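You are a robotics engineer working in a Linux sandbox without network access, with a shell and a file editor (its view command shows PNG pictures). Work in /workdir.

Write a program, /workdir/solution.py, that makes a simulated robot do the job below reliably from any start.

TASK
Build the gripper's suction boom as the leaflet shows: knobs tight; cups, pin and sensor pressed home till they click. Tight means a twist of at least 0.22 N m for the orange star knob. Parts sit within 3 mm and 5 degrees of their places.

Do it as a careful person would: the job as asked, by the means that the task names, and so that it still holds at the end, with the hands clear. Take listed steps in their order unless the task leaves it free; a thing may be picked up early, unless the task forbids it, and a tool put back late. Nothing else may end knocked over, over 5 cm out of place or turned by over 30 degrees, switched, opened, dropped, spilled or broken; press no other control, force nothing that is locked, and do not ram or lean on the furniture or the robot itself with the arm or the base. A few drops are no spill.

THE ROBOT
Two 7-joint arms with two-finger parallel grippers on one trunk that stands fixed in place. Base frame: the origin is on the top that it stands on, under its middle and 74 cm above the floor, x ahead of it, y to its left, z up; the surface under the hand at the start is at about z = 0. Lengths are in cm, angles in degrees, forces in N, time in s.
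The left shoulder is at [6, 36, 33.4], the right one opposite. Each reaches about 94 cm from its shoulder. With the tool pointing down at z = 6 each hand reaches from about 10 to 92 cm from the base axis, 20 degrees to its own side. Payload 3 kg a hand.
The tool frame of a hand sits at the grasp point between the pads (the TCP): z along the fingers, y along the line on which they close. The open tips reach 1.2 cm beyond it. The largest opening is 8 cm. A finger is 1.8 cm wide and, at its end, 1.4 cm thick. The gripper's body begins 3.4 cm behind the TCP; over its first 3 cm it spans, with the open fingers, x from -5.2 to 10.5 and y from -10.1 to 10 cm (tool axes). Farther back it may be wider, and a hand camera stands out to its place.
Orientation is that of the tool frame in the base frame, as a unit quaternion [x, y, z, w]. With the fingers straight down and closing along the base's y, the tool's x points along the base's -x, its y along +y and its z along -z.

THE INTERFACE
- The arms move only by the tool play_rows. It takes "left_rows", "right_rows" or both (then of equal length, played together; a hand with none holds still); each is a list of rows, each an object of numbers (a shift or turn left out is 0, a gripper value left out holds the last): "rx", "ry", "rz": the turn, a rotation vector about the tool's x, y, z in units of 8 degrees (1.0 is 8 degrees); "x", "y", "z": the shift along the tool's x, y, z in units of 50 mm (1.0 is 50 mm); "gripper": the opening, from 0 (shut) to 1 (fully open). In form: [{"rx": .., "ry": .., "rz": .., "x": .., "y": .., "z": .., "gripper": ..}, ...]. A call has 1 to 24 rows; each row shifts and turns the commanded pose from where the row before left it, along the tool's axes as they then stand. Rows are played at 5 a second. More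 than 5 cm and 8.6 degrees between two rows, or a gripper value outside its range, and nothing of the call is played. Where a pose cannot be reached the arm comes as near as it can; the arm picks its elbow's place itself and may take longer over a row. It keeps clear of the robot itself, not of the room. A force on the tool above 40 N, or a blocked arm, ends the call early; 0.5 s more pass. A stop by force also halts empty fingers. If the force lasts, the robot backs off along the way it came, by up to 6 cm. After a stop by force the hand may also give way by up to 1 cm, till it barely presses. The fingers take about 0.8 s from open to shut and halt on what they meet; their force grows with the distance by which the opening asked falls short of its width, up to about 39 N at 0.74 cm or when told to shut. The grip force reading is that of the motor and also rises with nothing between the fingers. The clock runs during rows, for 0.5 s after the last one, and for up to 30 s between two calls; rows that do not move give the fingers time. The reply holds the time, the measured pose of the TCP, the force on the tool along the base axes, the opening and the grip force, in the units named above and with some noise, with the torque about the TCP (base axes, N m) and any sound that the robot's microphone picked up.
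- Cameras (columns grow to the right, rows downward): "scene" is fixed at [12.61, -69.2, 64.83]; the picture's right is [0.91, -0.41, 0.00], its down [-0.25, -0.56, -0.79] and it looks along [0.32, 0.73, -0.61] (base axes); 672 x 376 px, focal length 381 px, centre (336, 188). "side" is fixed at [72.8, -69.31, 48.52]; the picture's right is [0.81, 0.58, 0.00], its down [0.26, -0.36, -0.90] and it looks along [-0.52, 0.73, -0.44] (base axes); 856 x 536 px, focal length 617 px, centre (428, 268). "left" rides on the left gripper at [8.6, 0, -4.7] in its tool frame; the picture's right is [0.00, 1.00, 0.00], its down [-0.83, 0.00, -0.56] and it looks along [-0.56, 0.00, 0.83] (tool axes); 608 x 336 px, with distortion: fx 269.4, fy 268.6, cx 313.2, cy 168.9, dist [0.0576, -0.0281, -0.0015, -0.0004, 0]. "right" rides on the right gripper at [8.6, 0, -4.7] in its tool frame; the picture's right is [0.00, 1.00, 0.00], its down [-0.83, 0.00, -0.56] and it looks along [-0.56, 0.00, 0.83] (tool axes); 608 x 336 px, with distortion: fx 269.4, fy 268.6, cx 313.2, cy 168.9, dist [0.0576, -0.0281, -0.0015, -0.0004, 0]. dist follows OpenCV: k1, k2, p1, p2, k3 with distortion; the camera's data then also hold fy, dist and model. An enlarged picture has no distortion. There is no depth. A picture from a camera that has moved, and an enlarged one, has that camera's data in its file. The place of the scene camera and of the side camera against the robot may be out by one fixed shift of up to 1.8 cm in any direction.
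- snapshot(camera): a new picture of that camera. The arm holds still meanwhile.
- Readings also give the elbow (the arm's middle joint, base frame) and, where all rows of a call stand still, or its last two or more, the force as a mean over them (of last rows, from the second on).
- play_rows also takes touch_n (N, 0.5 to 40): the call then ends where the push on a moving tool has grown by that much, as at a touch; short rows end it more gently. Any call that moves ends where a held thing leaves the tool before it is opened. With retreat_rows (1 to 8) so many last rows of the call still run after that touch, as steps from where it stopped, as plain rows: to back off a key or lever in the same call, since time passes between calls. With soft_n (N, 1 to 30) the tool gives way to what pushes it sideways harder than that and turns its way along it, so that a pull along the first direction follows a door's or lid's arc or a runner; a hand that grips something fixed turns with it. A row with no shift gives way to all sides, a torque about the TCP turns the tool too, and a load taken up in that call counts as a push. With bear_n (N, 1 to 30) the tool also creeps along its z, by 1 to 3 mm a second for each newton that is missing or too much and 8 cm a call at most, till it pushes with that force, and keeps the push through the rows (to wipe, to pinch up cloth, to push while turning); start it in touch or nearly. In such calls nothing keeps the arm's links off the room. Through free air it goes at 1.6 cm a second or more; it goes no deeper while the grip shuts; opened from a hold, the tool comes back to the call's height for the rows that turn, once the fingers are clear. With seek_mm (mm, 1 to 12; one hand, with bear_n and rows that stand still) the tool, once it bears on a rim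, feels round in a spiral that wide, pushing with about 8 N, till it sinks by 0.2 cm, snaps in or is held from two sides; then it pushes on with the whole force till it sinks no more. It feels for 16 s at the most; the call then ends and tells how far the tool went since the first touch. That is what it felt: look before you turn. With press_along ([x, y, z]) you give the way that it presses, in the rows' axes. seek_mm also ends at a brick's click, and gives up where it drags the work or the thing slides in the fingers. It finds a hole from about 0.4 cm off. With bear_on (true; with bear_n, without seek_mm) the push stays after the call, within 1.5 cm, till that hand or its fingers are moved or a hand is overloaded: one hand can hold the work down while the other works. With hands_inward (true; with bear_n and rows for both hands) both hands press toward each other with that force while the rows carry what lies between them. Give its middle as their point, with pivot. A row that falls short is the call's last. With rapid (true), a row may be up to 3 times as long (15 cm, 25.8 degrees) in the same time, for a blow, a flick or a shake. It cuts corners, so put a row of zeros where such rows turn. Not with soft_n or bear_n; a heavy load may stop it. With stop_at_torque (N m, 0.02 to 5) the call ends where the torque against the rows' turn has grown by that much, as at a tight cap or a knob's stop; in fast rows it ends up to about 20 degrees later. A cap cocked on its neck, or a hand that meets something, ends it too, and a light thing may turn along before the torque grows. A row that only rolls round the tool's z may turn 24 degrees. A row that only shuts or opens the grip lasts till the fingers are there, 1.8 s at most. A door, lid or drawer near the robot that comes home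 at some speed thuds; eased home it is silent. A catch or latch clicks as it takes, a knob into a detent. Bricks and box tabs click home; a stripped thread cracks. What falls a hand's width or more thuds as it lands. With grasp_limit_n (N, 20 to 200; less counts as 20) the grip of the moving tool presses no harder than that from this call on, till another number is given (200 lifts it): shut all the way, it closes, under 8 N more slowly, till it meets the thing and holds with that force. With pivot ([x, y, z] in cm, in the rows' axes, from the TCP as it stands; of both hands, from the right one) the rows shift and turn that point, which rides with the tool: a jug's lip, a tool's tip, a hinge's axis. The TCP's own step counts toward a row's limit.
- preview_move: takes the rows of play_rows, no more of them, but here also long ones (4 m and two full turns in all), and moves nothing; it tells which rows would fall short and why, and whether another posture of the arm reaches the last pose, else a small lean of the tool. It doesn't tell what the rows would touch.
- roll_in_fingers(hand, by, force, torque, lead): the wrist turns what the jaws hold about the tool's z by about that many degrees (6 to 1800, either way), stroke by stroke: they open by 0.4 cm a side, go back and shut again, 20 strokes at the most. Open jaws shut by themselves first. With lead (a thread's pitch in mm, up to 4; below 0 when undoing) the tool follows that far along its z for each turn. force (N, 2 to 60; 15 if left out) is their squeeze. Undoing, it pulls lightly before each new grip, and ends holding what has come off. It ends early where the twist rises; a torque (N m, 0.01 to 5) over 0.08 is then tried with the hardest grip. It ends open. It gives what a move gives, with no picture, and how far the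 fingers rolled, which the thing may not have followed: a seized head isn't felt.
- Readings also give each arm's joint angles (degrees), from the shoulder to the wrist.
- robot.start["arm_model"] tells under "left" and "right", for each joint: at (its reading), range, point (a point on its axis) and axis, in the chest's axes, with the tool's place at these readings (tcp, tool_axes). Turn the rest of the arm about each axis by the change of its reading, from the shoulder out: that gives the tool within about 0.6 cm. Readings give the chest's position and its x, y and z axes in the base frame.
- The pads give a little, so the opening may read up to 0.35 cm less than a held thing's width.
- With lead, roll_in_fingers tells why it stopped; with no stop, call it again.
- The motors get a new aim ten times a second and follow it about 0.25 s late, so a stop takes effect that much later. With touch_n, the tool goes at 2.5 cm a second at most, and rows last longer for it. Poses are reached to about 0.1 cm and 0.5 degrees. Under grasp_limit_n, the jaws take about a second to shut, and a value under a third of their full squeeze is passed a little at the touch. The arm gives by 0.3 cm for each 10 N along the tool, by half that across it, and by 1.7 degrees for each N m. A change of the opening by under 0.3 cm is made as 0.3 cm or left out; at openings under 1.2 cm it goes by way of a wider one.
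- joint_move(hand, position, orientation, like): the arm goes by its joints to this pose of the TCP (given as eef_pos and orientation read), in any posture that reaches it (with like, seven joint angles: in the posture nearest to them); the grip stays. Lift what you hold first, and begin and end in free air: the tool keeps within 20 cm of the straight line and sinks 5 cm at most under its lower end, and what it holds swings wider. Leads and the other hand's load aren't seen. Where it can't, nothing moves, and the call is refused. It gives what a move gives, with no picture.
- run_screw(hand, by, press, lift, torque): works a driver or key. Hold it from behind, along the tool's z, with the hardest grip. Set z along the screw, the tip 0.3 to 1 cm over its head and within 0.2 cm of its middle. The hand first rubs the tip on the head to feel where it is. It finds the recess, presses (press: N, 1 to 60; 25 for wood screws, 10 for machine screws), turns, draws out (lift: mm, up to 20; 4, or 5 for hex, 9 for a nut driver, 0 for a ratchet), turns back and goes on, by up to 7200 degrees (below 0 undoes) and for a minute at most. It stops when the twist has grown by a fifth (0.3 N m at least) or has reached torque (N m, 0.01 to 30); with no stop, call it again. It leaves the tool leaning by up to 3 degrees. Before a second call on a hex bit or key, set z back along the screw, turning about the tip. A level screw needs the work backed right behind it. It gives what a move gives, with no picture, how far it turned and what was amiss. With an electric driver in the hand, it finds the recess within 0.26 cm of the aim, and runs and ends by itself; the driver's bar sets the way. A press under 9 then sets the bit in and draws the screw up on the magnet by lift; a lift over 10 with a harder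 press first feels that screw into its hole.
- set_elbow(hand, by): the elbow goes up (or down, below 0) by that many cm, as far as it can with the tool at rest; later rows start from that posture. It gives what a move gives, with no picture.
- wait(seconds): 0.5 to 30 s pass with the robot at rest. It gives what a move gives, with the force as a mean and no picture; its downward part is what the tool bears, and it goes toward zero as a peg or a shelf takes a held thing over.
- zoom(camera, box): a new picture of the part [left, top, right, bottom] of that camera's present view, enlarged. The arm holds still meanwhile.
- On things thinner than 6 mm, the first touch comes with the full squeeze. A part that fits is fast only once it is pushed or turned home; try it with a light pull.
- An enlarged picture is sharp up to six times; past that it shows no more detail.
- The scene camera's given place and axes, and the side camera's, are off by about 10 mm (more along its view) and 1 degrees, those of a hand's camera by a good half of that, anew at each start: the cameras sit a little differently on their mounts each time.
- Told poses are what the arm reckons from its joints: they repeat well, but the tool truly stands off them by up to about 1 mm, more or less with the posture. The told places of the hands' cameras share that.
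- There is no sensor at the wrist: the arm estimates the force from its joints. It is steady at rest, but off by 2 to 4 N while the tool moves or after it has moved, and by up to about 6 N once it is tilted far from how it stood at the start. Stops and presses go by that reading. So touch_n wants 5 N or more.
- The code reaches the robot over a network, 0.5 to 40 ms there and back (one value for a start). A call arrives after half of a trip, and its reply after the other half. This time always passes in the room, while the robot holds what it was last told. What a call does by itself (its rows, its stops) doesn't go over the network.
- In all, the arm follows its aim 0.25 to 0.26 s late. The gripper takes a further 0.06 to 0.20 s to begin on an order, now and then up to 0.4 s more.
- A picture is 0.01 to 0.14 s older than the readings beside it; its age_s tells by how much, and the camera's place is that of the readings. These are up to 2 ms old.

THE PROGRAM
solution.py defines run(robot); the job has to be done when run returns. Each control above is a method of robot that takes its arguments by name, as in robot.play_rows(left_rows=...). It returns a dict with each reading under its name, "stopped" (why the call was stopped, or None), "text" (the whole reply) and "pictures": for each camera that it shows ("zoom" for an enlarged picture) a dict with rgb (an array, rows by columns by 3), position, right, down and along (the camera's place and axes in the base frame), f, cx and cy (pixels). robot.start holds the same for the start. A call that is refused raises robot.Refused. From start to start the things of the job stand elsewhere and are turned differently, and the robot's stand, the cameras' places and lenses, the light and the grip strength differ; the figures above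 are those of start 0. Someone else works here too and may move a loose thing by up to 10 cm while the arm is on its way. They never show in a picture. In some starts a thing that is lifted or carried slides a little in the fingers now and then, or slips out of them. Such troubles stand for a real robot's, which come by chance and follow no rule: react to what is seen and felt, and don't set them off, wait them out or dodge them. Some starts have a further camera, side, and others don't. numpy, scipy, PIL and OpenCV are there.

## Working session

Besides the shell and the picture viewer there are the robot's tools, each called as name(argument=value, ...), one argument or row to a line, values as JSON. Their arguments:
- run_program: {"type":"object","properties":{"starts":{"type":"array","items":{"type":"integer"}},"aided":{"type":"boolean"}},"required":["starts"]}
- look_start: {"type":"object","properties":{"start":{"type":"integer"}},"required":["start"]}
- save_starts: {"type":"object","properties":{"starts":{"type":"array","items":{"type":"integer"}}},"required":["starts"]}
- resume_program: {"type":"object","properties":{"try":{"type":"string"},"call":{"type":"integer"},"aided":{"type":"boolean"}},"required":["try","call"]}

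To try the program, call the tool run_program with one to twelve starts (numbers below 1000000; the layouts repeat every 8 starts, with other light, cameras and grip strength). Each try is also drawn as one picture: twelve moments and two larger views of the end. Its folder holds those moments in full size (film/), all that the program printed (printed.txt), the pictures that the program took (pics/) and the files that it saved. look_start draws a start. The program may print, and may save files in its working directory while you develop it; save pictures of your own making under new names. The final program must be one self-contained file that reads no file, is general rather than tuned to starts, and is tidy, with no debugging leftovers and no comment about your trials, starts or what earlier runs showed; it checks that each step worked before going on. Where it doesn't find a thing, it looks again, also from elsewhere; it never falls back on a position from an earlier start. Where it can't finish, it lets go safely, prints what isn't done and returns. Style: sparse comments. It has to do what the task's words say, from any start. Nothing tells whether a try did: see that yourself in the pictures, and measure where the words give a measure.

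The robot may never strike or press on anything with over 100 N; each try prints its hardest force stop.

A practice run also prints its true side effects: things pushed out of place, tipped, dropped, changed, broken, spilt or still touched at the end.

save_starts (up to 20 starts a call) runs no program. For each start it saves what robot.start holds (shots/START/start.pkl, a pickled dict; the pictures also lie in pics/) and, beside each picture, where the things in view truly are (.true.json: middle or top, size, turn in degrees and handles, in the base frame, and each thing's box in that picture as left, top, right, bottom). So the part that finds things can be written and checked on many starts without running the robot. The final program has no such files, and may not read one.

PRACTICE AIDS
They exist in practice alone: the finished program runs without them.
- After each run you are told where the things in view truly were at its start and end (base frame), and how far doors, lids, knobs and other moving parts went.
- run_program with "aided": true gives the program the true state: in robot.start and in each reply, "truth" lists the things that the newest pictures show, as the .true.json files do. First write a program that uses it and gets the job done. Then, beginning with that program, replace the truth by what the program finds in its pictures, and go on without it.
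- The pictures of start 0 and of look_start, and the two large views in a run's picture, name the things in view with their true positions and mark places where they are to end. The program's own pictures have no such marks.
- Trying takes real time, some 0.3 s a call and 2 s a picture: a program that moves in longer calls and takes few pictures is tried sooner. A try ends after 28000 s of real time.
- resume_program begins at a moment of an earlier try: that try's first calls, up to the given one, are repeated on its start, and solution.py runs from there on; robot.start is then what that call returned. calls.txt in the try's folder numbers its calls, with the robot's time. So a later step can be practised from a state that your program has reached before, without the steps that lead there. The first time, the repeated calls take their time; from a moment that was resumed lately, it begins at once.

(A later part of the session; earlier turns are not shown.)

```bash
cd /workdir; cat dev/p5_plan.py
```

```text
# ---------------------------------------------------------------- planning

# A part is gripped at (u, 0, z) of its frame, where it has that width, with the hand turned by spin and tilted about
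# the closing line. A skew lets the closing jaws swing the part round; stroke is the turn of one grip on a knob.
Grasp = namedtuple('Grasp', 'u z width spin tilt skew stroke cost use roll', defaults=(0,))
Plan = namedtuple('Plan', 'cost hand part grasp way seat')
NO_PLAN = Plan(math.inf, *[None] * 5)
ROUND = {'spring': (2.4, 1.95), 'cup': (2.5, 4.1), 'sensor': (5.9, 1.8), 'pin': (7.2, 1.4)}
HOVER = {'arm': 5.0, 'block': 5.0, 'knob': 3.0, 'spring': 5.8, 'cup': 2.6, 'sensor': 3.0, 'pin': 3.0}
APPROACH = 6.0
DETOUR = 1.0


@lru_cache(None)
def grasps(kind):
    """The grips on a part: those fit to mount it, those that only carry it, and fingertips that drag it."""
    result, spins = [], range(0, 360, 15)
    for tilt in (0, -12, 12, -24, 24, -35, 35, -45):
        if kind == 'block':
            result += [Grasp(u, 2.6 if u else 3.2, 3.6, spin, tilt, skew, 0, abs(u) / 8 + abs(skew) / 15, 'mount')
                       for u in (0, -3.5, 3.5, -5.3, 5.3) for spin in (0, 180) for skew in (0, -15, 15, -30, 30)]
            tips = [(2.5, side + spin, 0) for side in (90, 270) for spin in range(-30, 31, 15)]
            tips += [(0, spin, roll) for spin in spins for roll in (0, -14, 14)]
            result += [Grasp(u, 3.0, width, spin, tilt, 0, 0, 1 + abs(u) / 4, 'drag', roll)
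                       for u in (0, -1.9, 1.9) for width, spin, roll in tips if -30 < tilt <= 0]
        elif kind == 'knob':
            ways = [(2.3, 180, 0, 'mount'), (2.3, 120, 0.4, 'mount'), (2.3, 60, 1.4, 'mount')]
            ways = [(2.8, 0, 0.5, 'carry'), *([(2.3, 0, 0, 'carry')] if tilt else ways)]
            result += [Grasp(0, z, {0: 2.97, 10: 3.18, 20: 3.32}[abs(off)], spin + off, tilt, 0, stroke, cost + abs(off) / 15, use)
                       for spin in spins[::4] for off in (0, -10, 10, -20, 20) for z, stroke, cost, use in ways]
        elif kind == 'arm':
            result += [Grasp(5, 5.0, 1.2, spin, tilt, 0, 0, 0, 'carry' if spin else 'mount') for spin in spins]
        else:
            result += [Grasp(0, *ROUND[kind], spin, tilt, 0, 0, 0, 'mount') for spin in spins]
    return result


@lru_cache(None)
def held_at(grasp):
    pose = frame(grasp.u, 0, grasp.z, grasp.spin, -grasp.tilt) @ twist([0, 0, 0, grasp.roll, 0, 0]) @ DOWN
    low_x, low_y = np.sign(pose[2, :2].round(3))
    return pose @ frame(0.9 * low_x, 1.4 * low_y, -1.2) if grasp.use == 'drag' else pose


def swung(pose, grasp, share=1.0):
    """The part's pose once the jaws have swung it by that share of the skew."""
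    return pose @ frame(grasp.u, yaw=share * grasp.skew) @ frame(-grasp.u) if grasp.skew else pose


def pick_pose(pose, grasp):
    return swung(pose, grasp) @ held_at(grasp)


def wide(kind, grasp, picking=False):
    """The opening with which the fingers go round the part."""
    skew = math.radians(abs(grasp.skew)) * picking
    width = (grasp.width + 2 * math.sin(skew)) / math.cos(skew)
    return width if grasp.use == 'drag' else width + {'cup': 2.2, 'knob': 1.2}.get(kind, 1.4)


def crowding(spare):
    return math.inf if spare < 0 else 2.5 * max(0.0, 0.8 - spare) + 15 * max(0.0, 0.2 - spare)


@lru_cache(None)
def alone(kind):
    return Obstacles([Thing(kind, frame(z=50))])


@lru_cache(None)
def slips_on(kind, grasp, way):
    """Whether the open hand, coming from that direction in the part's frame, keeps clear of the part itself."""
    poses = [shifted(pick_pose(frame(z=50), grasp), *np.multiply(way, d)) for d in (0, 1, 2, 4, 6)]
    return alone(kind).room(poses, wide(kind, grasp, True)) > -0.15


def pick_cost(hand, part, grasp, around):
    """The cost of taking the part with this grasp, and the direction in which the hand comes and goes."""
    pose, opening = pick_pose(part.pose, grasp), wide(part.kind, grasp, True)
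    cost = crowding(around.room([pose], opening))
    if cost == math.inf:
        return cost, None
    seated = part.points()[:, 2].min() > 0.3
    least = min(0.3, around.spare(part.pieces, [part.pose], False)) - 0.1
    if grasp.skew and around.spare(part.pieces, [swung(part.pose, grasp, k / 4) for k in range(1, 5)], False) < least:
        return math.inf, None
    for extra, way in enumerate([np.array([0, 0, 1.0])] + [-pose[:3, 2]] * (lean(pose) > 5 and not seated)):
        motions = [frame(*way * d) for d in (0.7, 1.5, 2.5, 4, APPROACH)]
        motions = np.array(motions + [shifted(motions[-1], z=z) for z in (3, 6)])
        total = max(cost, crowding(around.room(motions @ pose, opening)))
        if total < math.inf and (seated or around.spare(part.pieces, motions @ swung(part.pose, grasp), False) >= least):
            if grasp.use == 'drag' or slips_on(part.kind, grasp, tuple(np.round(way @ part.pose[:3, :3], 1))):
                return total + 0.3 * extra + hand.strain(motions[4] @ pose) / 2, way
    return math.inf, None


def place_poses(kind, grasp, seat, mounting):
    pose = seat @ held_at(grasp)
    poses = [shifted(pose, z=z) for z in (HOVER[kind] if mounting else 3.0, 1.5, 0)]
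    return poses + [pose @ frame(yaw=yaw) for yaw in range(20, grasp.stroke * mounting + 1, 20)]


def slide(start, goal, step):
    """Poses by which a part is dragged: first along, then round."""
    return through([start, pose_of(goal[:3, 3], start[:3, :3]), goal], step, 8 * step)


def place_cost(hand, kind, grasp, seat, around):
    """The cost of mounting a part on the seat with this grasp, and the seat turned as suits the hand best."""
    options = []
    for turn in (0,) if SYMMETRY.get(kind) == 360 else range(0, 360, 15):
        turned = seat @ frame(yaw=turn)
        poses = place_poses(kind, grasp, turned, True)
        options.append((max(hand.strain(pose) for pose in poses), turned, poses))
    best = (math.inf, seat)
    for strain, turned, poses in sorted(options, key=lambda option: option[0]):
        if strain >= best[0]:
            break
        cost = strain + 0.4 * crowding(around.room(poses, wide(kind, grasp)) + 0.1)
        if cost < best[0]:
            best = (cost, turned)
    return best


def plans(hands, part, around, placing, choice):
    """Ways to take the part and set it down, the cheapest first; placing(hand, grasp) rates the latter."""
    options = []
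    for grasp in choice:
        pose = pick_pose(part.pose, grasp)
        if pose[2, 2] < -0.6:
            options += [(hand.strain(pose) + lean(pose) / 30 + grasp.cost, hand, grasp, None) for hand in hands]
    queue = [(option[0], k, *option[1:]) for k, option in enumerate(options)]
    heapq.heapify(queue)
    while queue and queue[0][0] < math.inf:
        cost, k, hand, grasp, plan = heapq.heappop(queue)
        if plan:
            yield plan
            continue
        extra, way = pick_cost(hand, part, grasp, around)
        if extra < math.inf:
            alike = grasp._replace(skew=0, cost=0, spin=grasp.spin * (SYMMETRY.get(part.kind) == 360))
            more, seat = placing(hand, alike)
            if more < math.inf:
                plan = Plan(cost + extra + more, hand, part, grasp, way, seat @ frame(yaw=alike.spin - grasp.spin))
                heapq.heappush(queue, (plan.cost, k, hand, grasp, plan))


class Planner:
    """Plans how a part gets onto a seat: at once, or by way of a better spot on the table."""

    def __init__(self, hands, world, part, seat, later=None):
        self.hands, self.boom, self.part = hands, world.boom, part
        self.around = world.around(part)
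        self.later = later or self.around
        self.final = [grasp for grasp in grasps(part.kind) if grasp.use == 'mount']
        self.mounting = lru_cache(None)(lambda hand, grasp: place_cost(hand, part.kind, grasp, seat, self.later))

    def direct(self, hands):
        return plans(hands, self.part, self.later, self.mounting, self.final)

    def onward(self, pose, detour=math.inf):
        """The cost of getting the part from the pose to the seat, with a further detour at that cost if need be."""
        def placing(hand, grasp):
            cost, seat = self.mounting(hand, grasp)
            return min(cost, detour), seat

        square = [grasp for grasp in self.final if not grasp.skew]
        return DETOUR + next(plans(self.hands, self.part.at(pose), self.later, placing, square), NO_PLAN).cost

    @cached_property
    def spots(self):
        """Free places on the table, and the cost of getting there and on to the seat."""
        part = self.part
        grid = carried(self.boom.pose, np.mgrid[-18:21:2, -34:41:2, 0:1].reshape(3, -1).T)
        things = list({*self.around.things, *self.later.things})
        free = distance(things, grid[:, None] + np.outer((1, 4, 7, 10), (0, 0, 1)), 14.0).min(1)
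        free -= 1 + np.abs(part.at(frame()).points()[:, :2]).max()
        away = np.linalg.norm(grid - part.pose[:3, 3], axis=1)
        costs = np.where((free > 1.5) & (away > 2), away / 20 + 0.4 * np.maximum(0, 5 - free), math.inf)
        chosen, result = [], []
        for k in np.argsort(costs):
            if costs[k] < math.inf and len(chosen) < 8 and all(math.dist(grid[k], spot) > 6 for spot in chosen):
                chosen.append(grid[k])
                for turn in range(0, 360, 30):
                    if turn == 0 or SYMMETRY.get(part.kind) == 360:
                        onward = self.onward(frame(*grid[k], turn))
                    result.append((costs[k] + onward, frame(*grid[k], turn)))
        return sorted(result, key=lambda spot: spot[0])

    @cached_property
    def slides(self):
        """Poses to which the part can be dragged, and the cost of getting there and on to the seat."""
        part, result = self.part, []
        least = min(0.4, self.around.spare(part.pieces, [part.pose], False)) - 0.1
        for length, heading in [(0, 0), *product((1.5, 3, 5, 7), range(0, 360, 30))]:
            for turn in (0, -20, 20, -40, 40, -60, 60):
                goal = part.pose @ frame(*carried(frame(yaw=heading), (length, 0, 0)), turn)
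                if (length or turn) and self.around.spare(part.pieces, slide(part.pose, goal, 0.7), False) >= least:
                    result.append((length / 8 + abs(turn) / 60 + self.onward(goal, 5.0), goal, turn))
        return sorted(result, key=lambda spot: spot[0])

    def placing(self, hand, grasp):
        best = (math.inf, None)
        goals = [spot[:2] for spot in self.slides if grasp.width or not spot[2]] if grasp.use == 'drag' else self.spots
        for cost, goal in goals:
            if cost >= best[0]:
                break
            if grasp.use == 'drag':
                poses = [pose @ held_at(grasp) for pose in (*slide(self.part.pose, goal, 1.5), shifted(goal, z=3))]
            else:
                poses = place_poses(self.part.kind, grasp, goal, False)
            cost += max(map(hand.strain, poses))
            if cost < best[0]:
                cost += crowding(self.around.room(poses, wide(self.part.kind, grasp)))
            if cost < best[0]:
                best = (cost, goal)
        return best

    def indirect(self, hands):
        return plans(hands, self.part, self.around, lru_cache(None)(self.placing), grasps(self.part.kind))


def route(hand, goal, around, opening):
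    """Poses by which the hand and its load get to the goal clear of the things, low down if that can be; or None."""
    start, load = hand.aim, hand.load
    rng = np.random.default_rng(0)

    def spare(poses):
        least = around.room(poses, opening)
        return min(least, around.spare(load.pieces, np.array(poses) @ inverse(start) @ load.pose)) if load else least

    floors = [(end, min(spare([end]), 0.3) - 0.1) for end in (start, goal)]

    def margin(pose):
        return min(1.2, *(floor + 0.25 * max(math.dist(pose[:2, 3], end[:2, 3]), np.linalg.norm(turn_between(pose, end)) / 8)
                          for end, floor in floors))

    def clear(a, b):
        poses = through([a, *hand.arc(a, b)], 1.5)
        chunks = [poses[first:first + 2] for first in range(0, len(poses), 2)]
        return (max(map(hand.strain, poses[:-1]), default=0) < math.inf
                and all(spare(some) >= min(map(margin, some)) for some in chunks[::2] + chunks[1::2]))

    def stations(end, scatter):
        """Poses near one end through which the way may lead, with their costs."""
        for lift in (0, 3, 6, 10, 15, 22):
            for _ in range(8 if scatter else 1):
                change = scatter * rng.normal(size=6) * rng.integers(2, size=6)
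                place = hand.polar(end) + change * (4, 7, 0, 25, 10, 10)
                place[2] = max(start[2, 3], goal[2, 3]) + lift
                while place[0] < 40 and hand.strain(hand.from_polar(*place)) > 2 and (scatter or lift):
                    place[0] += 2
                station = hand.from_polar(*place)
                if hand.strain(station) < math.inf and clear(*((end, station) if end is start else (station, end))):
                    yield lift + np.abs(change).sum() + hand.strain(station), station

    def ways():
        yield [start, goal]
        for scatter in (0, 1, 2):
            pairs = product(list(stations(start, scatter)), list(stations(goal, scatter)))
            for (_, a), (_, b) in sorted(pairs, key=lambda pair: pair[0][0] + pair[1][0])[:150]:
                yield [start, a, b, goal]

    previews = 0
    for way in ways():
        if clear(*way[len(way) // 2 - 1:][:2]):
            poses = [pose for a, b in zip(way, way[1:]) if not np.allclose(a, b, atol=0.01) for pose in hand.arc(a, b)] or [goal]
            if hand.reaches(poses):
                return poses
            previews += 1
            if previews > 25:
                break
    log('NO ROUTE', previews, dump((hand.side, start, goal, load, around.things, opening)))
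    return None
```

```bash
cd /workdir; cat dev/p6_job.py
```

```text
# ---------------------------------------------------------------- the job

# Height above its seat at which a part is clear of what takes it, and at which it is due to stop.
ENTRY = {'arm': (2.0, 0.0), 'block': (2.0, 0.0), 'knob': (0.8, 0.65), 'spring': (4.3, 0.0), 'cup': (0.9, 0.1),
         'sensor': (1.1, 0.1), 'pin': (1.1, 0.1)}
SURVEY = ((28, 42, -34), (42, 42, -25), (44, 8, -20), (28, 8, -34))
# Views of the boom for the calibration: distance, turn of the hand against its heading, and its tilt.
SIGHTS = ((30, 0, -34), (18, 0, -34), (22, 0, -5), (20, -60, -20), (26, -110, -34), (18, -150, -15), (20, 70, -25))
# The leaflet's steps: a part, its stud counted from the orange end, and its place on the boom or on that stud's saddle.
Step = namedtuple('Step', 'kind stud place')
STEPS = [*(Step('arm', n, (0, STUDS[n - 1], 5.2, 180 * (n == 3))) for n in (1, 3, 4)), Step('block', 2, (0, STUDS[1], 5.2)),
         *(Step('knob', n, (0, 0, 3)) for n in (1, 2, 3, 4)), *(Step('spring', n, (5, 0, 3)) for n in (1, 3, 4)),
         *(Step('cup', n, (5, 0, 6.4)) for n in (1, 3, 4)), Step('sensor', 2, (5, 0, 1.9)), Step('pin', 2, (-5, 0, 1.9))]
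SADDLES = {step.stud: step for step in STEPS[:4]}


class Job:
    def __init__(self, robot):
        self.hands = [Hand(robot, 'left'), Hand(robot, 'right')]
        self.world = World(self.hands)
        self.busy = list(self.hands)
        self.mounted, self.measured, self.failed = {}, None, []

    # moving about

    def travel(self, hand, goal, opening=None):
        self.clear_for(hand)
        poses = route(hand, goal, self.world.around(), max(opening or 0, hand.opening))
        if poses is None:
            raise Trouble(f'no free way for the {hand.side} hand')
        self.drive(hand, poses, step=3.0 if hand.load else 4.0, opening=opening, rest=2)

    def drive(self, hand, poses, **options):
        start = hand.aim
        try:
            hand.go(poses, **options)
        finally:
            if hand.load:
                hand.load.pose = hand.aim @ inverse(start) @ hand.load.pose

    def clear_for(self, hand):
        for other in self.busy:
            if other is not hand:
                self.park(other)
        self.busy = [hand]

    def park(self, hand):
        goal = hand.from_polar(38, 40 * hand.outward, 36)
        poses = route(hand, goal, self.world.around(), hand.opening)
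        self.drive(hand, poses or [shifted(hand.aim, z=max(0, 32 - hand.aim[2, 3])), goal], step=4.0)

    def look_down(self, hand, point, near=None):
        """Brings the camera over the point."""
        self.clear_for(hand)
        near = hand.aim if near is None else near
        options = []
        for span in (21, 27, 34):
            for tilt in (-48, -34, -20, -5, 10):
                for yaw in range(0, 360, 15):
                    pose = hand.viewing(point, span, yaw, tilt)
                    turn = abs(hand.polar(pose)[3] - hand.polar(near)[3])
                    options.append((hand.strain(pose) + (span - 21) / 6 + abs(tilt + 34) / 10 + turn / 100, pose))
        tries, around = 0, self.world.around()
        for cost, pose in sorted(options, key=lambda option: option[0]):
            if cost < math.inf and tries < 8 and around.room([pose], hand.opening) > 1.2:
                tries += 1
                try:
                    return self.travel(hand, pose)
                except Trouble:
                    continue
        raise Trouble(f'the {hand.side} hand finds no place to look from')

    # finding things

    def overview(self, shift=0.0):
        pictures = []
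        for hand in self.hands:
            for x, y, tilt in SURVEY:
                self.travel(hand, hand.viewing((x + shift, (y + 2 * shift) * hand.outward, 0), 44, 5 * shift, tilt), FULL_OPENING)
                pictures.append(hand.picture())
        return pictures

    def calibrate(self, hand, pictures):
        boom = self.world.boom
        pictures = [picture for picture in pictures if picture.hand is hand]
        calibrate(hand, pictures, boom)
        middle = carried(boom.pose, (0, 0, 7))
        heading = hand.polar(frame(*middle) @ DOWN)[1]
        for span, turn, tilt in SIGHTS:
            try:
                self.travel(hand, hand.viewing(middle, span, heading + turn * hand.outward, tilt))
            except Trouble:
                continue
            pictures.append(hand.picture([Thing('boom', boom.pose, (box(-2, 2, -9, 9, 7, 7),))]))
        count, error = calibrate(hand, pictures, boom)
        log('CAL', hand.side, count, error, (inverse(hand.told_mount) @ hand.mount)[:3, 3], turn_between(hand.told_mount, hand.mount), xyy(boom.pose))
        if count < 25 or error > 0.08:
            raise Trouble(f'the {hand.side} camera could not be calibrated')

    def survey(self):
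        world, pictures = self.world, []
        for shift in (0, -4, 4):
            pictures += self.overview(shift)
            if not world.boom:
                world.find_boom(pictures)
            if world.boom and not world.leaflet:
                world.find_leaflet(pictures)
            if world.leaflet:
                break
        else:
            raise Trouble('the boom or the leaflet was not found')
        for hand in reversed(self.hands):
            self.calibrate(hand, pictures)
        world.find_rack(pictures)
        world.find_loose(pictures)
        world.fixed += [Thing('strip', shifted(cup.pose, z=-0.8)) for cup in world.loose if cup.kind == 'cup']
        self.search()

    def missing(self):
        return [kind for kind, count in COUNTS.items() if self.world.count(kind) < count]

    def search(self):
        """Looks over the table until every part is accounted for."""
        for shift in (0, -4, 4):
            if not self.missing():
                return
            pictures = self.overview(shift)
            if not self.world.rack:
                self.world.find_rack(pictures)
            for picture in pictures:
                self.world.forget_gone(picture)
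            self.world.find_loose(pictures)

    def examine(self, hand, thing, near=None):
        """Measures the thing's pose from above."""
        world = self.world
        self.look_down(hand, carried(thing.pose, (thing.pieces[0].u, 0, thing.pieces[0].z1)), near)
        if thing in world.loose:
            known = len(world.loose)
            picture = hand.picture()
            world.forget_gone(picture)
            if len(world.loose) < known:
                world.find_loose([picture], [kind for kind in self.missing() if kind in COLOURS])
                if thing not in world.loose or self.missing():
                    raise Trouble('something has been moved')
        picture = hand.picture([thing])
        guesses = variants(thing) if thing in world.loose else [[thing.at(thing.pose)]]
        (found,), result = best_fit(guesses, [picture], world.things(thing), on_table(0.4, 6 * (thing.kind in SYMMETRY)))
        log('EXAMINE', thing.kind, xyy(thing.pose), '->', xyy(found.pose), np.round(result[1:], 2))
        check_truth(found, picture)
        if result.edge < 0.15 or result.colour < 0.45:
            (world.loose if thing in world.loose else world.fitted).remove(thing)
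            raise Trouble(f'the {thing.kind} is not where it was')
        thing.pose = found.pose
        return picture

    def host(self, step):
        return self.world.boom if step in SADDLES.values() else self.mounted[SADDLES[step.stud]]

    def seat(self, step):
        return self.host(step).pose @ frame(*step.place)

    def measure(self, hand, step):
        """Measures the step's seat with the hand that is to work there."""
        host = self.host(step)
        if self.measured == (hand, step):
            return
        if host is self.world.boom:
            self.look_down(hand, carried(self.seat(step), (0, 0, 1.8)))
            v = step.place[1]
            picture = hand.picture([Thing('boom', host.pose, (box(-2, 2, v - 6, v + 6, 7, 7),))])
            result = fit([host], [picture], self.world.things(host), on_table(0.1, 0))
            log('BOOM', xyy(host.pose), result.motion[:3, 3], np.round(result[1:], 2))
            if result.edge > 0.2:
                move([host], result.motion)
        else:
            self.examine(hand, host)
        self.measured = (hand, step)

    # choosing what to do

    def first_reachable(self, offers):
        """The first of the plans that the arm can follow and that is unlike those that failed."""
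        def fresh(plan):
            pose = pick_pose(plan.part.pose, plan.grasp)
            return not any(hand is plan.hand and gap(pose, other) < 1 and np.linalg.norm(turn_between(pose, other)) < 20
                           for hand, other in self.failed)

        for plan in islice(filter(fresh, offers), 60):
            hand, grasp = plan.hand, plan.grasp
            self.clear_for(hand)
            pose = pick_pose(plan.part.pose, grasp)
            above = shifted(pose, *plan.way * APPROACH)
            if grasp.use == 'drag':
                rest = [pose @ held_at(grasp) for pose in (*slide(plan.part.pose, plan.seat, 3), shifted(plan.seat, z=APPROACH))]
            else:
                down = place_poses(plan.part.kind, grasp, plan.seat, plan.seat[2, 3] > 1)
                rest = [above, *hand.arc(above, down[0])[::-2][::-1], *down[2:]]
            if hand.reaches([*hand.arc(hand.aim, above)[::-2][::-1], pose, *rest]):
                return plan
        self.failed.clear()
        raise Trouble('no hand can get at the part')

    def offers(self, parts, seat, detours):
        """Plans for any of the parts, the cheapest first; each detour that was made makes another one dearer."""
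        planners = [Planner(self.hands, self.world, part, seat) for part in parts]

        def merged(method):
            return heapq.merge(*(islice(method(planner, self.hands), 40) for planner in planners), key=lambda plan: plan.cost)

        direct = list(merged(Planner.direct))
        easy = [plan for plan in direct if plan.cost < 4.5 + 2 * detours][:20]
        yield from easy
        yield from heapq.merge(direct[len(easy):], merged(Planner.indirect),
                               key=lambda plan: plan.cost + 3 * detours * (plan.grasp.use == 'drag'))

    # handling parts

    def approach(self, plan, replan):
        """Measures the part, plans anew, and brings the open hand close to it."""
        hand, part, world = plan.hand, plan.part, self.world
        above = self.examine(hand, part, pick_pose(part.pose, plan.grasp))
        plan = self.first_reachable(replan())
        log('PLAN', part.kind, hand.side, 'mount' if plan.seat[2, 3] > 1 else 'stage', round(plan.cost, 2), plan.grasp, plan.way, xyy(plan.seat))
        self.failed.append((hand, pick_pose(part.pose, plan.grasp)))
        self.travel(hand, shifted(pick_pose(part.pose, plan.grasp), *plan.way * APPROACH), wide(part.kind, plan.grasp, True))
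        close = hand.picture([part])
        last = fit([part], [close], world.things(part), on_table(0.15, 2 * (part.kind in SYMMETRY)))
        log('LAST', last.motion[:2, 3] + (last.motion[:2, :2] - np.eye(2)) @ part.pose[:2, 3], np.round(last[1:], 2))
        check_truth(part.at(last.motion @ part.pose), close)
        if last.length > 3 and (last.edge < 0.13 or last.colour < 0.45):
            raise Trouble(f'the {part.kind} has been moved')
        move([part], fit([part], [above, close], world.things(part), on_table(0.1, 1 * (part.kind in SYMMETRY))).motion)
        hand.go([shifted(pick_pose(part.pose, plan.grasp), *plan.way * APPROACH)], rest=0)
        return plan

    def drag(self, plan):
        hand, part, tips = plan.hand, plan.part, held_at(plan.grasp)
        if not hand.feel(shifted(part.pose @ tips, z=0.25), 0.4, 8):
            hand.play([hand.aim] * 10, rest=0, bear_n=9, bear_on=True)
            hand.aim = part.pose @ tips
            hand.play([pose @ tips for pose in slide(part.pose, plan.seat, 0.3)], bear_n=9, bear_on=True)
            hand.aim = hand.pose
            dragged = hand.aim @ inverse(tips)
            part.pose = frame(*dragged[:2, 3], 0, math.degrees(math.atan2(dragged[1, 0], dragged[0, 0])))
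        hand.go([shifted(hand.aim, z=APPROACH)], step=1.0)
        self.examine(hand, part)

    def take(self, plan):
        hand, part = plan.hand, plan.part
        start = hand.aim
        blocked = hand.feel(pick_pose(part.pose, plan.grasp), 0.5, 8)
        if not blocked:
            hand.play([hand.aim], rest=1)
            hand.grip(0, grasp_limit_n=200)
        if blocked or abs(hand.opening - plan.grasp.width) > 0.4:
            hand.grip(wide(part.kind, plan.grasp, True))
            hand.go([start], step=1.0)
            raise Trouble(f'the {part.kind} was not gripped')
        self.world.loose.remove(part)
        hand.load, hand.origin = part, plan._replace(seat=swung(part.pose, plan.grasp))
        part.pose = hand.aim @ inverse(hand.pose) @ hand.origin.seat
        self.drive(hand, [shifted(hand.aim, *plan.way * 1.5)], step=0.3, rest=0)
        self.drive(hand, [shifted(hand.aim, *plan.way * (APPROACH - 1.5))], step=1.5)

    def check_hold(self, plan):
        """Measures how the part sits in the fingers now."""
        hand, part, grasp = plan.hand, plan.part, plan.grasp
        if hand.opening < grasp.width - 0.5:
            raise Trouble(f'the {part.kind} has slipped out of the fingers')
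        seen = part.at(hand.pose @ inverse(hand.aim) @ part.pose)
        picture = hand.picture([seen], 1.5)
        seen = part.at(picture.tool @ inverse(hand.aim) @ part.pose)
        pivot = picture.tool @ DOWN @ frame(pitch=grasp.tilt)
        spin = 2 if part.kind == 'arm' else 0.3 * (part.kind in SYMMETRY)
        result = fit([seen], [picture], self.world.things(), (0, 0.04, 0, 0, 0, spin), pivot)
        slid = fit([seen], [picture], self.world.things(), (0.2, 0.04, 0.25, 0.5, 3, spin), pivot, 14, 350)
        check_truth(seen, picture)
        for r in (result, slid):
            change = inverse(pivot) @ r.motion @ pivot
            log('HOLD', part.kind, change[:3, 3], turn_between(np.eye(4), change), np.round(r[1:], 2))
            check_truth(seen.at(r.motion @ seen.pose), picture)
        if slid.edge > 1.25 * result.edge + 0.02:
            result = slid
        if result.edge > 0.15:
            part.pose = hand.aim @ inverse(picture.tool) @ result.motion @ seen.pose

    def tool_for(self, hand, seat, height):
        """The tool pose that puts the load that high over the seat."""
        return shifted(seat, z=height) @ inverse(hand.load.pose) @ hand.aim

    def lower(self, hand, seat, height, step):
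        """Lowers the load until it meets something, and gives its height over the seat."""
        hold = inverse(hand.aim) @ hand.load.pose
        hand.feel(self.tool_for(hand, seat, height), step)
        hand.load.pose = hand.aim @ hold
        return (hand.pose @ hold)[2, 3] - seat[2, 3]

    def let_go(self, plan, where, way=(0, 0, 1)):
        hand, part = plan.hand, plan.part
        hand.grip(wide(part.kind, plan.grasp))
        hand.load, part.pose = None, plan.seat
        where.append(part)
        hand.go([shifted(hand.aim, *np.multiply(way, 5))], step=1.2)

    def set_down(self, plan, way=(0, 0, 1)):
        hand = plan.hand
        self.travel(hand, self.tool_for(hand, shifted(plan.seat, *np.multiply(way, 3)), 0))
        self.check_hold(plan)
        self.drive(hand, [self.tool_for(hand, shifted(plan.seat, *np.multiply(way, 0.8)), 0)], step=1.0)
        self.lower(hand, plan.seat, 0.05, 0.06)
        self.let_go(plan, self.world.loose, way)

    def insert(self, plan):
        """Brings the part down to where it stops on its seat."""
        hand, kind, seat = plan.hand, plan.part.kind, plan.seat
        clear, stop = ENTRY[kind]
        self.travel(hand, self.tool_for(hand, seat, HOVER[kind]))
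        for attempt in range(9):
            if attempt % 3 == 0:
                self.drive(hand, [self.tool_for(hand, seat, HOVER[kind])], step=1.0, rest=2)
                self.check_hold(plan)
            angle = 2.4 * attempt
            aim = shifted(seat, *np.array([math.cos(angle), math.sin(angle)]) * 0.09 * math.sqrt(attempt))
            self.drive(hand, [self.tool_for(hand, aim, clear + 0.6)], step=0.8)
            height = self.lower(hand, aim, stop - 0.7, 0.1)
            log('HEIGHT', kind, attempt, round(height, 2))
            if height < stop + 0.4:
                return height
            self.drive(hand, [shifted(hand.aim, z=clear + 0.6 - height)], step=0.5, rest=0)
        raise Trouble(f'the {kind} does not go onto its seat')

    def press_home(self, plan):
        hand = plan.hand
        start = hand.aim
        for depth in np.arange(0.3, 2.8, 0.3):
            hand.play(between(hand.aim, shifted(start, z=-depth), 0.1), rest=0)
            if 'heard' in hand.reply or hand.reply['stopped']:
                break
        clicked = 'heard' in hand.reply
        hand.play(between(hand.aim, start, 0.4), rest=1)
        if not clicked:
            raise Trouble(f'the {plan.part.kind} did not click')

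    def screw_down(self, plan):
        """Turns the knob stroke by stroke until it twists the jaws apart."""
        hand, grasp = plan.hand, plan.grasp
        top, feed = hand.aim, 0.125 / 360
        turned, stroke = 0, grasp.stroke - grasp.spin % 60
        while turned < 2700:
            start = shifted(top, z=-feed * turned)
            if turned:
                hand.grip(wide('knob', grasp))
                hand.play([start @ frame(yaw=yaw) for yaw in np.linspace(stroke, 0, stroke // 20 + 2)[1:]])
                stroke = grasp.stroke
            hand.grip(0, grasp_limit_n=24)
            snug = hand.opening
            for yaws in np.linspace(0, stroke, 2 * math.ceil(stroke / 30) + 1)[1:].reshape(-1, 2):
                hand.play([shifted(start, z=-feed * yaw) @ frame(yaw=yaw) for yaw in yaws], rest=0)
                if hand.opening > snug + 0.08 and turned > 720:
                    log('TIGHT', turned + yaws[1], hand.opening - snug)
                    return
            turned += stroke
        raise Trouble('the knob did not come tight')

    def mount(self, plan):
        kind = plan.part.kind
        self.take(plan)
        self.insert(plan)
        if kind == 'knob':
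            self.screw_down(plan)
        elif kind in ('cup', 'sensor', 'pin'):
            self.press_home(plan)
        self.let_go(plan, self.world.fitted)

    def relocate(self, plan):
        if plan.grasp.use == 'drag':
            self.drag(plan)
        else:
            self.take(plan)
            self.set_down(plan)

    def unload(self):
        """Puts what a hand still holds back where it was taken from."""
        for hand in self.hands:
            if hand.load and hand.opening < hand.origin.grasp.width - 0.5:
                hand.load = None
            if hand.load and hand.origin.seat[2, 3] > 0.3:
                self.insert(hand.origin)
                self.let_go(hand.origin, self.world.loose)
            if hand.load:
                self.set_down(hand.origin, hand.origin.way)

    def make_room(self):
        """Moves those knobs and springs aside that the arms and the block would shut in."""
        world = self.world
        coming = [Thing(step.kind, self.seat(step)) for step in SADDLES.values()]
        coming += [Thing('knob', shifted(host.pose, z=3)) for host in coming]
        for part in 2 * [thing for thing in world.loose if thing.kind in ('knob', 'spring')]:
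            def planner():
                later = [thing for thing in world.things(part) if thing.kind not in ('arm', 'block')] + coming
                return Planner(self.hands, world, part, shifted(coming[1].pose, z=6), Obstacles(later))

            try:
                if part in world.loose and next(planner().direct(self.hands), NO_PLAN).cost > 4:
                    plan = self.first_reachable(planner().indirect(self.hands))
                    self.relocate(self.approach(plan, lambda: planner().indirect([plan.hand])))
            except Trouble as trouble:
                log('TROUBLE', trouble)
                self.unload()

    def work_on(self, step, detours):
        """Mounts a part for the step, or else gets one into a better place; tells which it did."""
        self.search()
        parts = [thing for thing in self.world.loose if thing.kind == step.kind]
        plan = self.first_reachable(self.offers(parts, self.seat(step), detours))

        def planner():
            return Planner(self.hands, self.world, plan.part, self.seat(step))

        if plan.seat[2, 3] < 1:
            self.relocate(self.approach(plan, lambda: planner().indirect([plan.hand])))
            return False
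        self.measure(plan.hand, step)
        self.mount(self.approach(plan, lambda: planner().direct([plan.hand])))
        self.mounted[step] = plan.part
        return True

    def open_steps(self):
        return [step for step in STEPS if self.mounted.get(step) not in self.world.fitted]

    def build(self):
        self.survey()
        self.make_room()
        attempts, detours = Counter(), Counter()
        while self.open_steps():
            step = self.open_steps()[0]
            attempts[step] += 1
            try:
                detours[step] += not self.work_on(step, detours[step])
                self.failed.clear()
            except Trouble as trouble:
                log('TROUBLE', trouble)
                if attempts[step] > 9:
                    raise
                self.measured = None
                self.unload()
            if attempts[step] > 12:
                raise Trouble(f'the {step.kind} could not be brought to stud {step.stud}')

    def finish(self):
        self.unload()
        for hand in self.hands:
            self.park(hand)
```

```bash
cd /workdir; cat dev/dbg.py dev/x4.py dev/lg.sh dev/build.sh dev/t_common.py dev/sim.py dev/t5.py dev/mont.py
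```

```text
# ---- dev only
import pickle, time, traceback
np.set_printoptions(precision=2, suppress=True, linewidth=200)
LOG = open('log.txt', 'w')
class Spy:
    def __init__(s, robot):
        s.r = robot; s.start = robot.start; s.Refused = robot.Refused; s.n = 0; s.clock = 0; s.truth = None
    def __getattr__(s, name):
        def f(**k):
            try:
                r = getattr(s.r, name)(**k)
            except s.r.Refused as e:
                s.n += 1
                log('REFUSED', name, e); raise
            s.n += 1
            s.clock = r.get('clock', s.clock)
            if 'truth' in r and name in ('zoom', 'snapshot'):
                T = r['truth']; s.truth = T['things'] if isinstance(T, dict) else T
            if name == 'preview_move':
                if 'fall short' in r['text']: log('  preview', ' '.join(r['text'].split())[:170])
            elif 'left_eef_pos' in r:
                h = 'left' if 'left_rows' in k or k.get('hand') == 'left' else 'right'
                extra = {a: v for a, v in r.items() if not a.startswith(('left_', 'right_', 'chest', 'left joints', 'right joints', 'stopped', 'stops so')) and a not in ('text', 'truth', 'pictures', 'clock')}
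                R = Rotation.from_quat(r[h + '_orientation']).as_matrix()
                log('  ', h[0], len(k.get(h + '_rows', [])), {a: v for a, v in k.items() if 'rows' not in a} or '', r[h + '_eef_pos'], 'yaw %.0f lean %.0f' % (np.degrees(np.arctan2(-R[0, 1], R[1, 1])), np.degrees(np.arccos(min(1, -R[2, 2])))), 'F', r[h + '_wrist_force'], 'Tz', r[h + '_torque'][2], 'op', r[h + '_opening'], r[h + '_grip_force'],
                    (r['stopped'] or '').replace('the force on the tool changed by as much as was asked', 'TOUCH').split('; the comm')[0][:200], extra or '')
            return r
        return f
SPY = []
def log(*a):
    print('%d %.0f' % (SPY[0].n, SPY[0].clock) if SPY else '', *a, file=LOG, flush=True)
def dump(x):
    def plain(v):
        if isinstance(v, Thing): return ('T', v.kind, v.pose, [tuple(q) for q in v.pieces])
        return [plain(w) for w in v] if isinstance(v, (list, tuple)) else v
    name = 'd%04d.pkl' % SPY[0].n
    pickle.dump(plain(x), open(name, 'wb')); return name
def xyy(T):
    return np.r_[T[:3, 3], np.degrees(np.arctan2(T[1, 0], T[0, 0])), np.degrees(np.arccos(np.clip(T[2, 2], -1, 1)))]
_picture = Hand.picture
def picture(self, *a, **k):
    p = _picture(self, *a, **k)
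    ok, png = cv2.imencode('.png', p.rgb[:, :, ::-1])
    p.name = 'p%04d' % SPY[0].n
    p.truth = SPY[0].truth
    pickle.dump(dict(png=png, f=p.f, cx=p.centre[0], cy=p.centre[1], side=self.side, tool=p.tool, opening=self.opening, mount=self.mount, told=self.told_mount, truth=SPY[0].truth, load=None if self.load is None else (self.load.kind, self.load.pose)), open(p.name + '.pkl', 'wb'))
    log('PIC', p.name, self.side, 'f %.0f' % p.f)
    return p
Hand.picture = picture
KN = {'black cup arm': 'arm', 'yellow stem spring': 'spring', 'red locator block': 'block', 'blue bellows cup': 'cup', 'tall locating pin': 'pin', 'orange-tipped sensor': 'sensor', 'orange star knob': 'knob'}
MID = {'arm': (2.3, 0, 3.65), 'block': (0, 0, 1.5), 'knob': (0, 0, 1.2), 'spring': (0, 0, 1.65), 'cup': (0, 0, 2.05), 'pin': (0, 0, 5.05), 'sensor': (0, 0, 4.05)}
def check_truth(thing, picture):
    T = [t for t in getattr(picture, 'truth', None) or [] if KN.get(t['name']) == thing.kind]
    if T:
        m = carried(thing.pose, MID[thing.kind])
        t = min(T, key=lambda t: np.linalg.norm(m - t['centre']))
        sy = SYMMETRY.get(thing.kind)
        log('    truth err', m - t['centre'], 'yaw %.1f' % ((xyy(thing.pose)[3] - t['yaw'] - 90 - 30 * (sy == 60) + sy / 2) % sy - sy / 2) if sy else '', 'tilt', t['tilt'], 'vs %.1f' % xyy(thing.pose)[4])
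def run(robot):
    robot = Spy(robot); SPY.append(robot)
    t0 = time.process_time()
    job = Job(robot)
    try:
        job.build(); job.finish()
        log('DONE', time.process_time() - t0); print('done')
    except Exception as e:
        log(traceback.format_exc()); print('failed:', repr(e))

def _search(self):
    if self.missing() and getattr(self, 'seen', None) != (self.missing(), len(self.world.loose) + len(self.world.fitted)):
        pictures = self.overview(0)
        self.world.loose = [t for t in self.world.loose if t.kind in ('pin', 'sensor')]
        self.world.find_loose(pictures)
        for t in {t['name'] + str(t['centre']): t for p in pictures for t in p.truth or []}.values():
            if t['tilt'] > 8:
                log('FALLEN', t)
                hand = self.hands[t['centre'][1] < 0]
                for near in (None, 1):
                    try:
                        self.look_down(hand, t['centre'], near and hand.aim @ frame(yaw=120)); hand.picture([Thing('', frame(*t['centre']), (rod(5, 5, 0, 0.1),))])
                    except Trouble: pass
                self.world.fixed.append(Thing('junk', frame(*t['centre'][:2]), (rod(max(t['size']) / 2, max(t['size']) / 2, 0, round(t['foot_top_z'][1])),)))
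        self.seen = (self.missing(), len(self.world.loose) + len(self.world.fitted))
def _build(self):
    self.survey()
    Job.search = _search
    self.make_room()
    for step in STEPS:
        detours = 0
        if step not in SADDLES.values() and SADDLES[step.stud] not in self.mounted: continue
        for attempt in range(6):
            try:
                if self.work_on(step, detours):
                    log('STEP OK', step); self.failed.clear(); break
                detours += 1
            except Trouble as trouble:
                log('TROUBLE', trouble); self.measured = None; self.unload()
        else:
            print('skipped', step[:2])
Job.build = _build
# usage: lg.sh RUN  -> log without motion lines
grep -v '^[0-9]* [0-9]*    [lr] [0-9]' /workdir/runs/$1/log.txt | grep -v ' PIC ' | cut -c1-220
cd /workdir; cat dev/p1_geom.py dev/p2_vision.py dev/p3_motion.py dev/p4_world.py dev/p5_plan.py dev/p6_job.py dev/dbg.py $1 > solution.py; python -m py_compile solution.py
import sys,pickle,glob,json,time
exec(open('dev/p1_geom.py').read()); exec(open('dev/p2_vision.py').read())
sys.path.insert(0,'dev')
from mont import mont
np.set_printoptions(precision=3,suppress=True,linewidth=170)
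CAM_AX = np.array([[0, 1., 0], [-0.8266, 0, -0.5627], [-0.5627, 0, 0.8266]]).T
U,_,V=np.linalg.svd(CAM_AX); MOUNT=pose_of([8.58,0,-4.72],U@V)
class H:
    def __init__(s,m): s.mount=m
X=np.load('tmp/D0.npy'); H0={'left':H(MOUNT@twist(X[:6])),'right':H(MOUNT@twist(X[6:12]))}
def old(f,hand=None):
    p=pickle.load(open(f,'rb')); h=p['hand']
    C=np.c_[p['right'],p['down'],p['along']]; U,_,V=np.linalg.svd(C); C=U@V
    return Picture(p,hand or H0[h],pose_of(p['last'][h+'_eef_pos'],C@MOUNT[:3,:3].T),p['last'][h+'_opening'])
def draw(pic,things,others=(),z=2,col=(255,0,255),im=None):
    if im is None: im=cv2.resize((255*(pic.rgb[:,:,::-1]/255.)**.75).astype(np.uint8),None,fx=z,fy=z,interpolation=cv2.INTER_CUBIC)
    for th in things:
        t=Template(pic,[th],[o for o in [*things,*others] if o is not th])
        for u in pic.project(t.edges): cv2.circle(im,tuple(int(x) for x in ((u+.5)*z-.5)*16),20,col,-1,cv2.LINE_AA,4)
    return im
def xyy(T): return np.r_[T[:3,3],np.degrees(np.arctan2(T[1,0],T[0,0]))]
def load(f,hand=None):
    d=pickle.load(open(f,'rb')); d['rgb']=cv2.imdecode(d['png'],1)[:,:,::-1].copy()
    p=Picture(d,hand or H(d['mount']),d['tool'],d['opening']); p.d=d; p.name=f; p.truth=d['truth']; return p
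def bgr(p): return p.rgb[:,:,::-1].copy()
exec(open('dev/p3_motion.py').read()); exec(open('dev/p4_world.py').read())
VERB=[1]
def log(*a):
    if VERB[0]: print(*a)
KN={'black cup arm':'arm','yellow stem spring':'spring','red locator block':'block','blue bellows cup':'cup','tall locating pin':'pin','orange-tipped sensor':'sensor','orange star knob':'knob'}
def true_things(pics):
    T={}
    for p in pics:
        for t in p.truth:
            k=KN.get(t['name'])
            if not k: continue
            x,y,_=t['centre']; yaw=t['yaw']+90
            P=frame(x,y,t['foot_top_z'][0],yaw+(30 if k=='knob' else 0))@frame(-2.3 if k=='arm' else 0)
            T[(k,round(x),round(y))]=Thing(k,P)
    return list(T.values())
import sys,pickle,json,time
for f in ('p1_geom','p2_vision','p3_motion','p4_world','p5_plan','p6_job'): exec(open(f'dev/{f}.py').read())
np.set_printoptions(precision=1,suppress=True,linewidth=170)
def log(*a):
    if a[0] in ('NO ROUTE','TROUBLE'): print('  ',*a)
def dump(x): return ''
def xyy(T): return np.r_[T[:2,3],np.degrees(np.arctan2(T[1,0],T[0,0]))]
KN={'black cup arm':'arm','yellow stem spring':'spring','red locator block':'block','blue bellows cup':'cup','tall locating pin':'pin','orange-tipped sensor':'sensor','orange star knob':'knob'}
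LEAF={0:(53.7,-1,0.3),1:(45.6,21,3),7:(55,14.6,-2.5)}
class R:
    class Refused(Exception): pass
    def __init__(s,n): s.start=pickle.load(open(f'shots/{n}/start.pkl','rb'))
def truth(n):
    T={}
    import glob
    for m in (n,n+8):
        for f in glob.glob(f'shots/{m}/pics/*.true.json'):
            d=json.load(open(f)); d=d['things'] if isinstance(d,dict) else d
            for t in d:
                k=KN.get(t['name']); x,y,_=t['centre']
                if k and all(q!=k or abs(a-x)+abs(b-y)>1 for q,a,b in T): T[k,x,y]=Thing(k,frame(x,y,t['foot_top_z'][0],t['yaw']+90+30*(k=='knob'))@frame(-2.3*(k=='arm')))
    return list(T.values())
Hand.reaches=lambda s,p:max(map(s.strain,p))<math.inf
def teleport(s,poses,opening=None,**k):
    s.aim=poses[-1]; s.op=s.op if opening is None else opening
    if s.load: TOPS.append(round(max(p[2,3] for p in poses)))
TOPS=[]; Hand.op=8; Hand.opening=property(lambda s:s.op)
Hand.go=teleport
class Sim(Job):
    def survey(s):
        W=s.world; W.loose=s.parts; pin=[t for t in W.loose if t.kind=='pin'][0].pose[:2,3]
        W.boom=Thing('boom',frame(pin[0]+4,pin[1]+40)); W.rack=Thing('rack',frame(pin[0]+3,pin[1])); x,y,a=s.leaf
        W.fixed+=[W.boom,W.rack,Thing('leaflet',frame(x,y,.3,a,30))]+[Thing('strip', shifted(c.pose, z=-0.8)) for c in W.loose if c.kind == 'cup']
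    def search(s): pass
    def measure(s,*a): pass
    def approach(s,plan,replan):
        mounting=plan.seat[2,3]>1
        g=plan.grasp; t=time.process_time()
        print('  %s %s %s c%.1f u%g sp%d ti%d sk%d st%d ro%d w%g'%(plan.part.kind,plan.hand.side[0],'M' if mounting else 'STAGE' if g.use!='drag' else 'DRAG',plan.cost,g.u,g.spin,g.tilt,g.skew,g.stroke,g.roll,g.width),xyy(plan.part.pose),'' if mounting else xyy(plan.seat),'%.0fs'%(t-s.t)) if (plan.cost>3.5 or plan.part.kind=='block' or not mounting or s.v) else 0; s.t=t
        s.look_down(plan.hand,plan.part.pose[:3,3]); h=plan.hand; s.travel(h,shifted(pick_pose(plan.part.pose,g),*plan.way*APPROACH),wide(plan.part.kind,g,True))
        if g.use!='drag':
            s.world.loose.remove(plan.part); h.load=plan.part.at(shifted(swung(plan.part.pose,g),*plan.way*APPROACH))
            try: s.travel(h,s.tool_for(h,plan.seat,HOVER[plan.part.kind] if mounting else 3))
            finally: h.load=None; s.world.loose.append(plan.part)
            h.aim=shifted(plan.seat@held_at(g),z=5)
        return plan
    def mount(s,plan): s.world.loose.remove(plan.part); plan.part.pose=plan.seat; s.world.fitted.append(plan.part)
    def relocate(s,plan): plan.part.pose=plan.seat
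def random_layout(n):
    rng=np.random.default_rng(n); U=rng.uniform
    dx,dy=rng.choice([0,0,0,-5,5]),rng.choice([-10,-5,0,0,5,10,15]); O=frame(dx,dy)
    P=[Thing('pin',O@frame(26,-37,.5)),Thing('sensor',O@frame(32,-37,.5))]+[Thing('cup',O@frame(43,y,.8)) for y in(-19,-27,-35)]
    leaf=(U(50.5,55.5)+dx,U(-5,15)+dy,U(-4,12))
    F=[Thing('boom',O@frame(30,3)),Thing('rack',O@frame(29,-37)),Thing('leaflet',frame(*leaf[:2],.3,leaf[2],30)),Thing('base',frame(6,36)),Thing('base',frame(6,-36))]
    for k,c,xs,ys,a in(('block',1,(16,33),(-29,-23),25),('arm',3,(14,39),(28,50),35),('spring',3,(34,51),(24,46),0),('knob',4,(33.5,47),(-8,24),30)):
        while sum(t.kind==k for t in P)<c:
            t=Thing(k,O@frame(U(*xs),U(*ys),0,U(-a,a))); q=t.points(); 
            if min(distance(P+F,q*(1,1,0)+(0,0,z)).min() for z in (0.3,2,4))>(0.1 if k=='block' else .4) and distance(P[5:],q,9.).min()>1.8: P.append(t)
    return P,leaf
def blockonly(j):
    j.survey(); W=j.world; b=W.boom
    for t,v,y in zip([t for t in W.loose if t.kind=='arm' and j.v==-1],(STUDS[0],*STUDS[2:]),(0,180,0)): W.loose.remove(t); t.pose=b.pose@frame(0,v,5.2,y); W.fitted.append(t)
    for k in range(5):
        if j.work_on(STEPS[3],k): break
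if __name__=='__main__':
  for n in map(int,sys.argv[2:]):
    j=Sim(R(0)); j.v=int(sys.argv[1]); j.parts,j.leaf=(truth(n),json.load(open('tmp/leaf.json'))[n]) if n<8 else random_layout(n); j.t=t0=time.process_time(); print('L',n,[xyy(t.pose)[:2]-(26,-37) for t in j.parts if t.kind=='pin'][0],[xyy(t.pose) for t in j.parts if t.kind=='block'][0])
    try: j.build() if j.v>=0 else blockonly(j)
    except Trouble as e: print('  FAILED',e)
    print('  total %.0fs'%(time.process_time()-t0),TOPS); TOPS.clear()
exec(open('dev/t_common.py').read())
ims=[]
for f in sys.argv[1:]:
    p=load('runs/'+f+'.pkl'); k,T=p.d['load']; th=Thing(k,T)
    px=p.project(th.points()); lo=np.maximum(px.min(0)-15,0).astype(int); hi=np.minimum(px.max(0)+15,p.size).astype(int)
    z=3
    a=draw(p,[],z=z); b=draw(p,[th],z=z)
    for im in (a,b):
        c=im[lo[1]*z:hi[1]*z,lo[0]*z:hi[0]*z]; s=520/c.shape[0]; ims.append(cv2.resize(c,None,fx=s,fy=s,interpolation=cv2.INTER_AREA))
rows=[np.hstack(ims[i:i+2]) for i in range(0,len(ims),2)]
W=max(r.shape[1] for r in rows)
cv2.imwrite('tmp/a.png',np.vstack([np.pad(r,((0,0),(0,W-r.shape[1]),(0,0))) for r in rows]))
import sys,cv2,numpy as np,pickle
def load(f):
    if f.endswith('.pkl'): return pickle.load(open(f,'rb'))['rgb'][:,:,::-1].copy()
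    return cv2.imread(f)
def mont(files,out,cols=3,w=608,flip=True,label=True):
    ims=[]
    for f in files:
        im=load(f) if isinstance(f,str) else f
        if flip: im=im[::-1,::-1]
        h=int(round(im.shape[0]*w/im.shape[1]))
        im=cv2.resize(im,(w,h),interpolation=cv2.INTER_CUBIC if w>im.shape[1] else cv2.INTER_AREA)
        if label and isinstance(f,str): cv2.putText(im,f.split('/')[-1],(3,14),0,0.45,(0,255,255),1)
        ims.append(im)
    rows=[]
    for i in range(0,len(ims),cols):
        r=ims[i:i+cols]; H=max(x.shape[0] for x in r)
        r=[np.pad(x,((0,H-x.shape[0]),(0,0),(0,0))) for x in r]
        while len(r)<cols: r.append(np.zeros_like(r[0]))
        rows.append(np.hstack(r))
    cv2.imwrite(out,np.vstack(rows))
if __name__=='__main__':
    out,cols,w,flip=sys.argv[1:5]
    mont(sys.argv[5:],out,int(cols),int(w),flip=='1')
```

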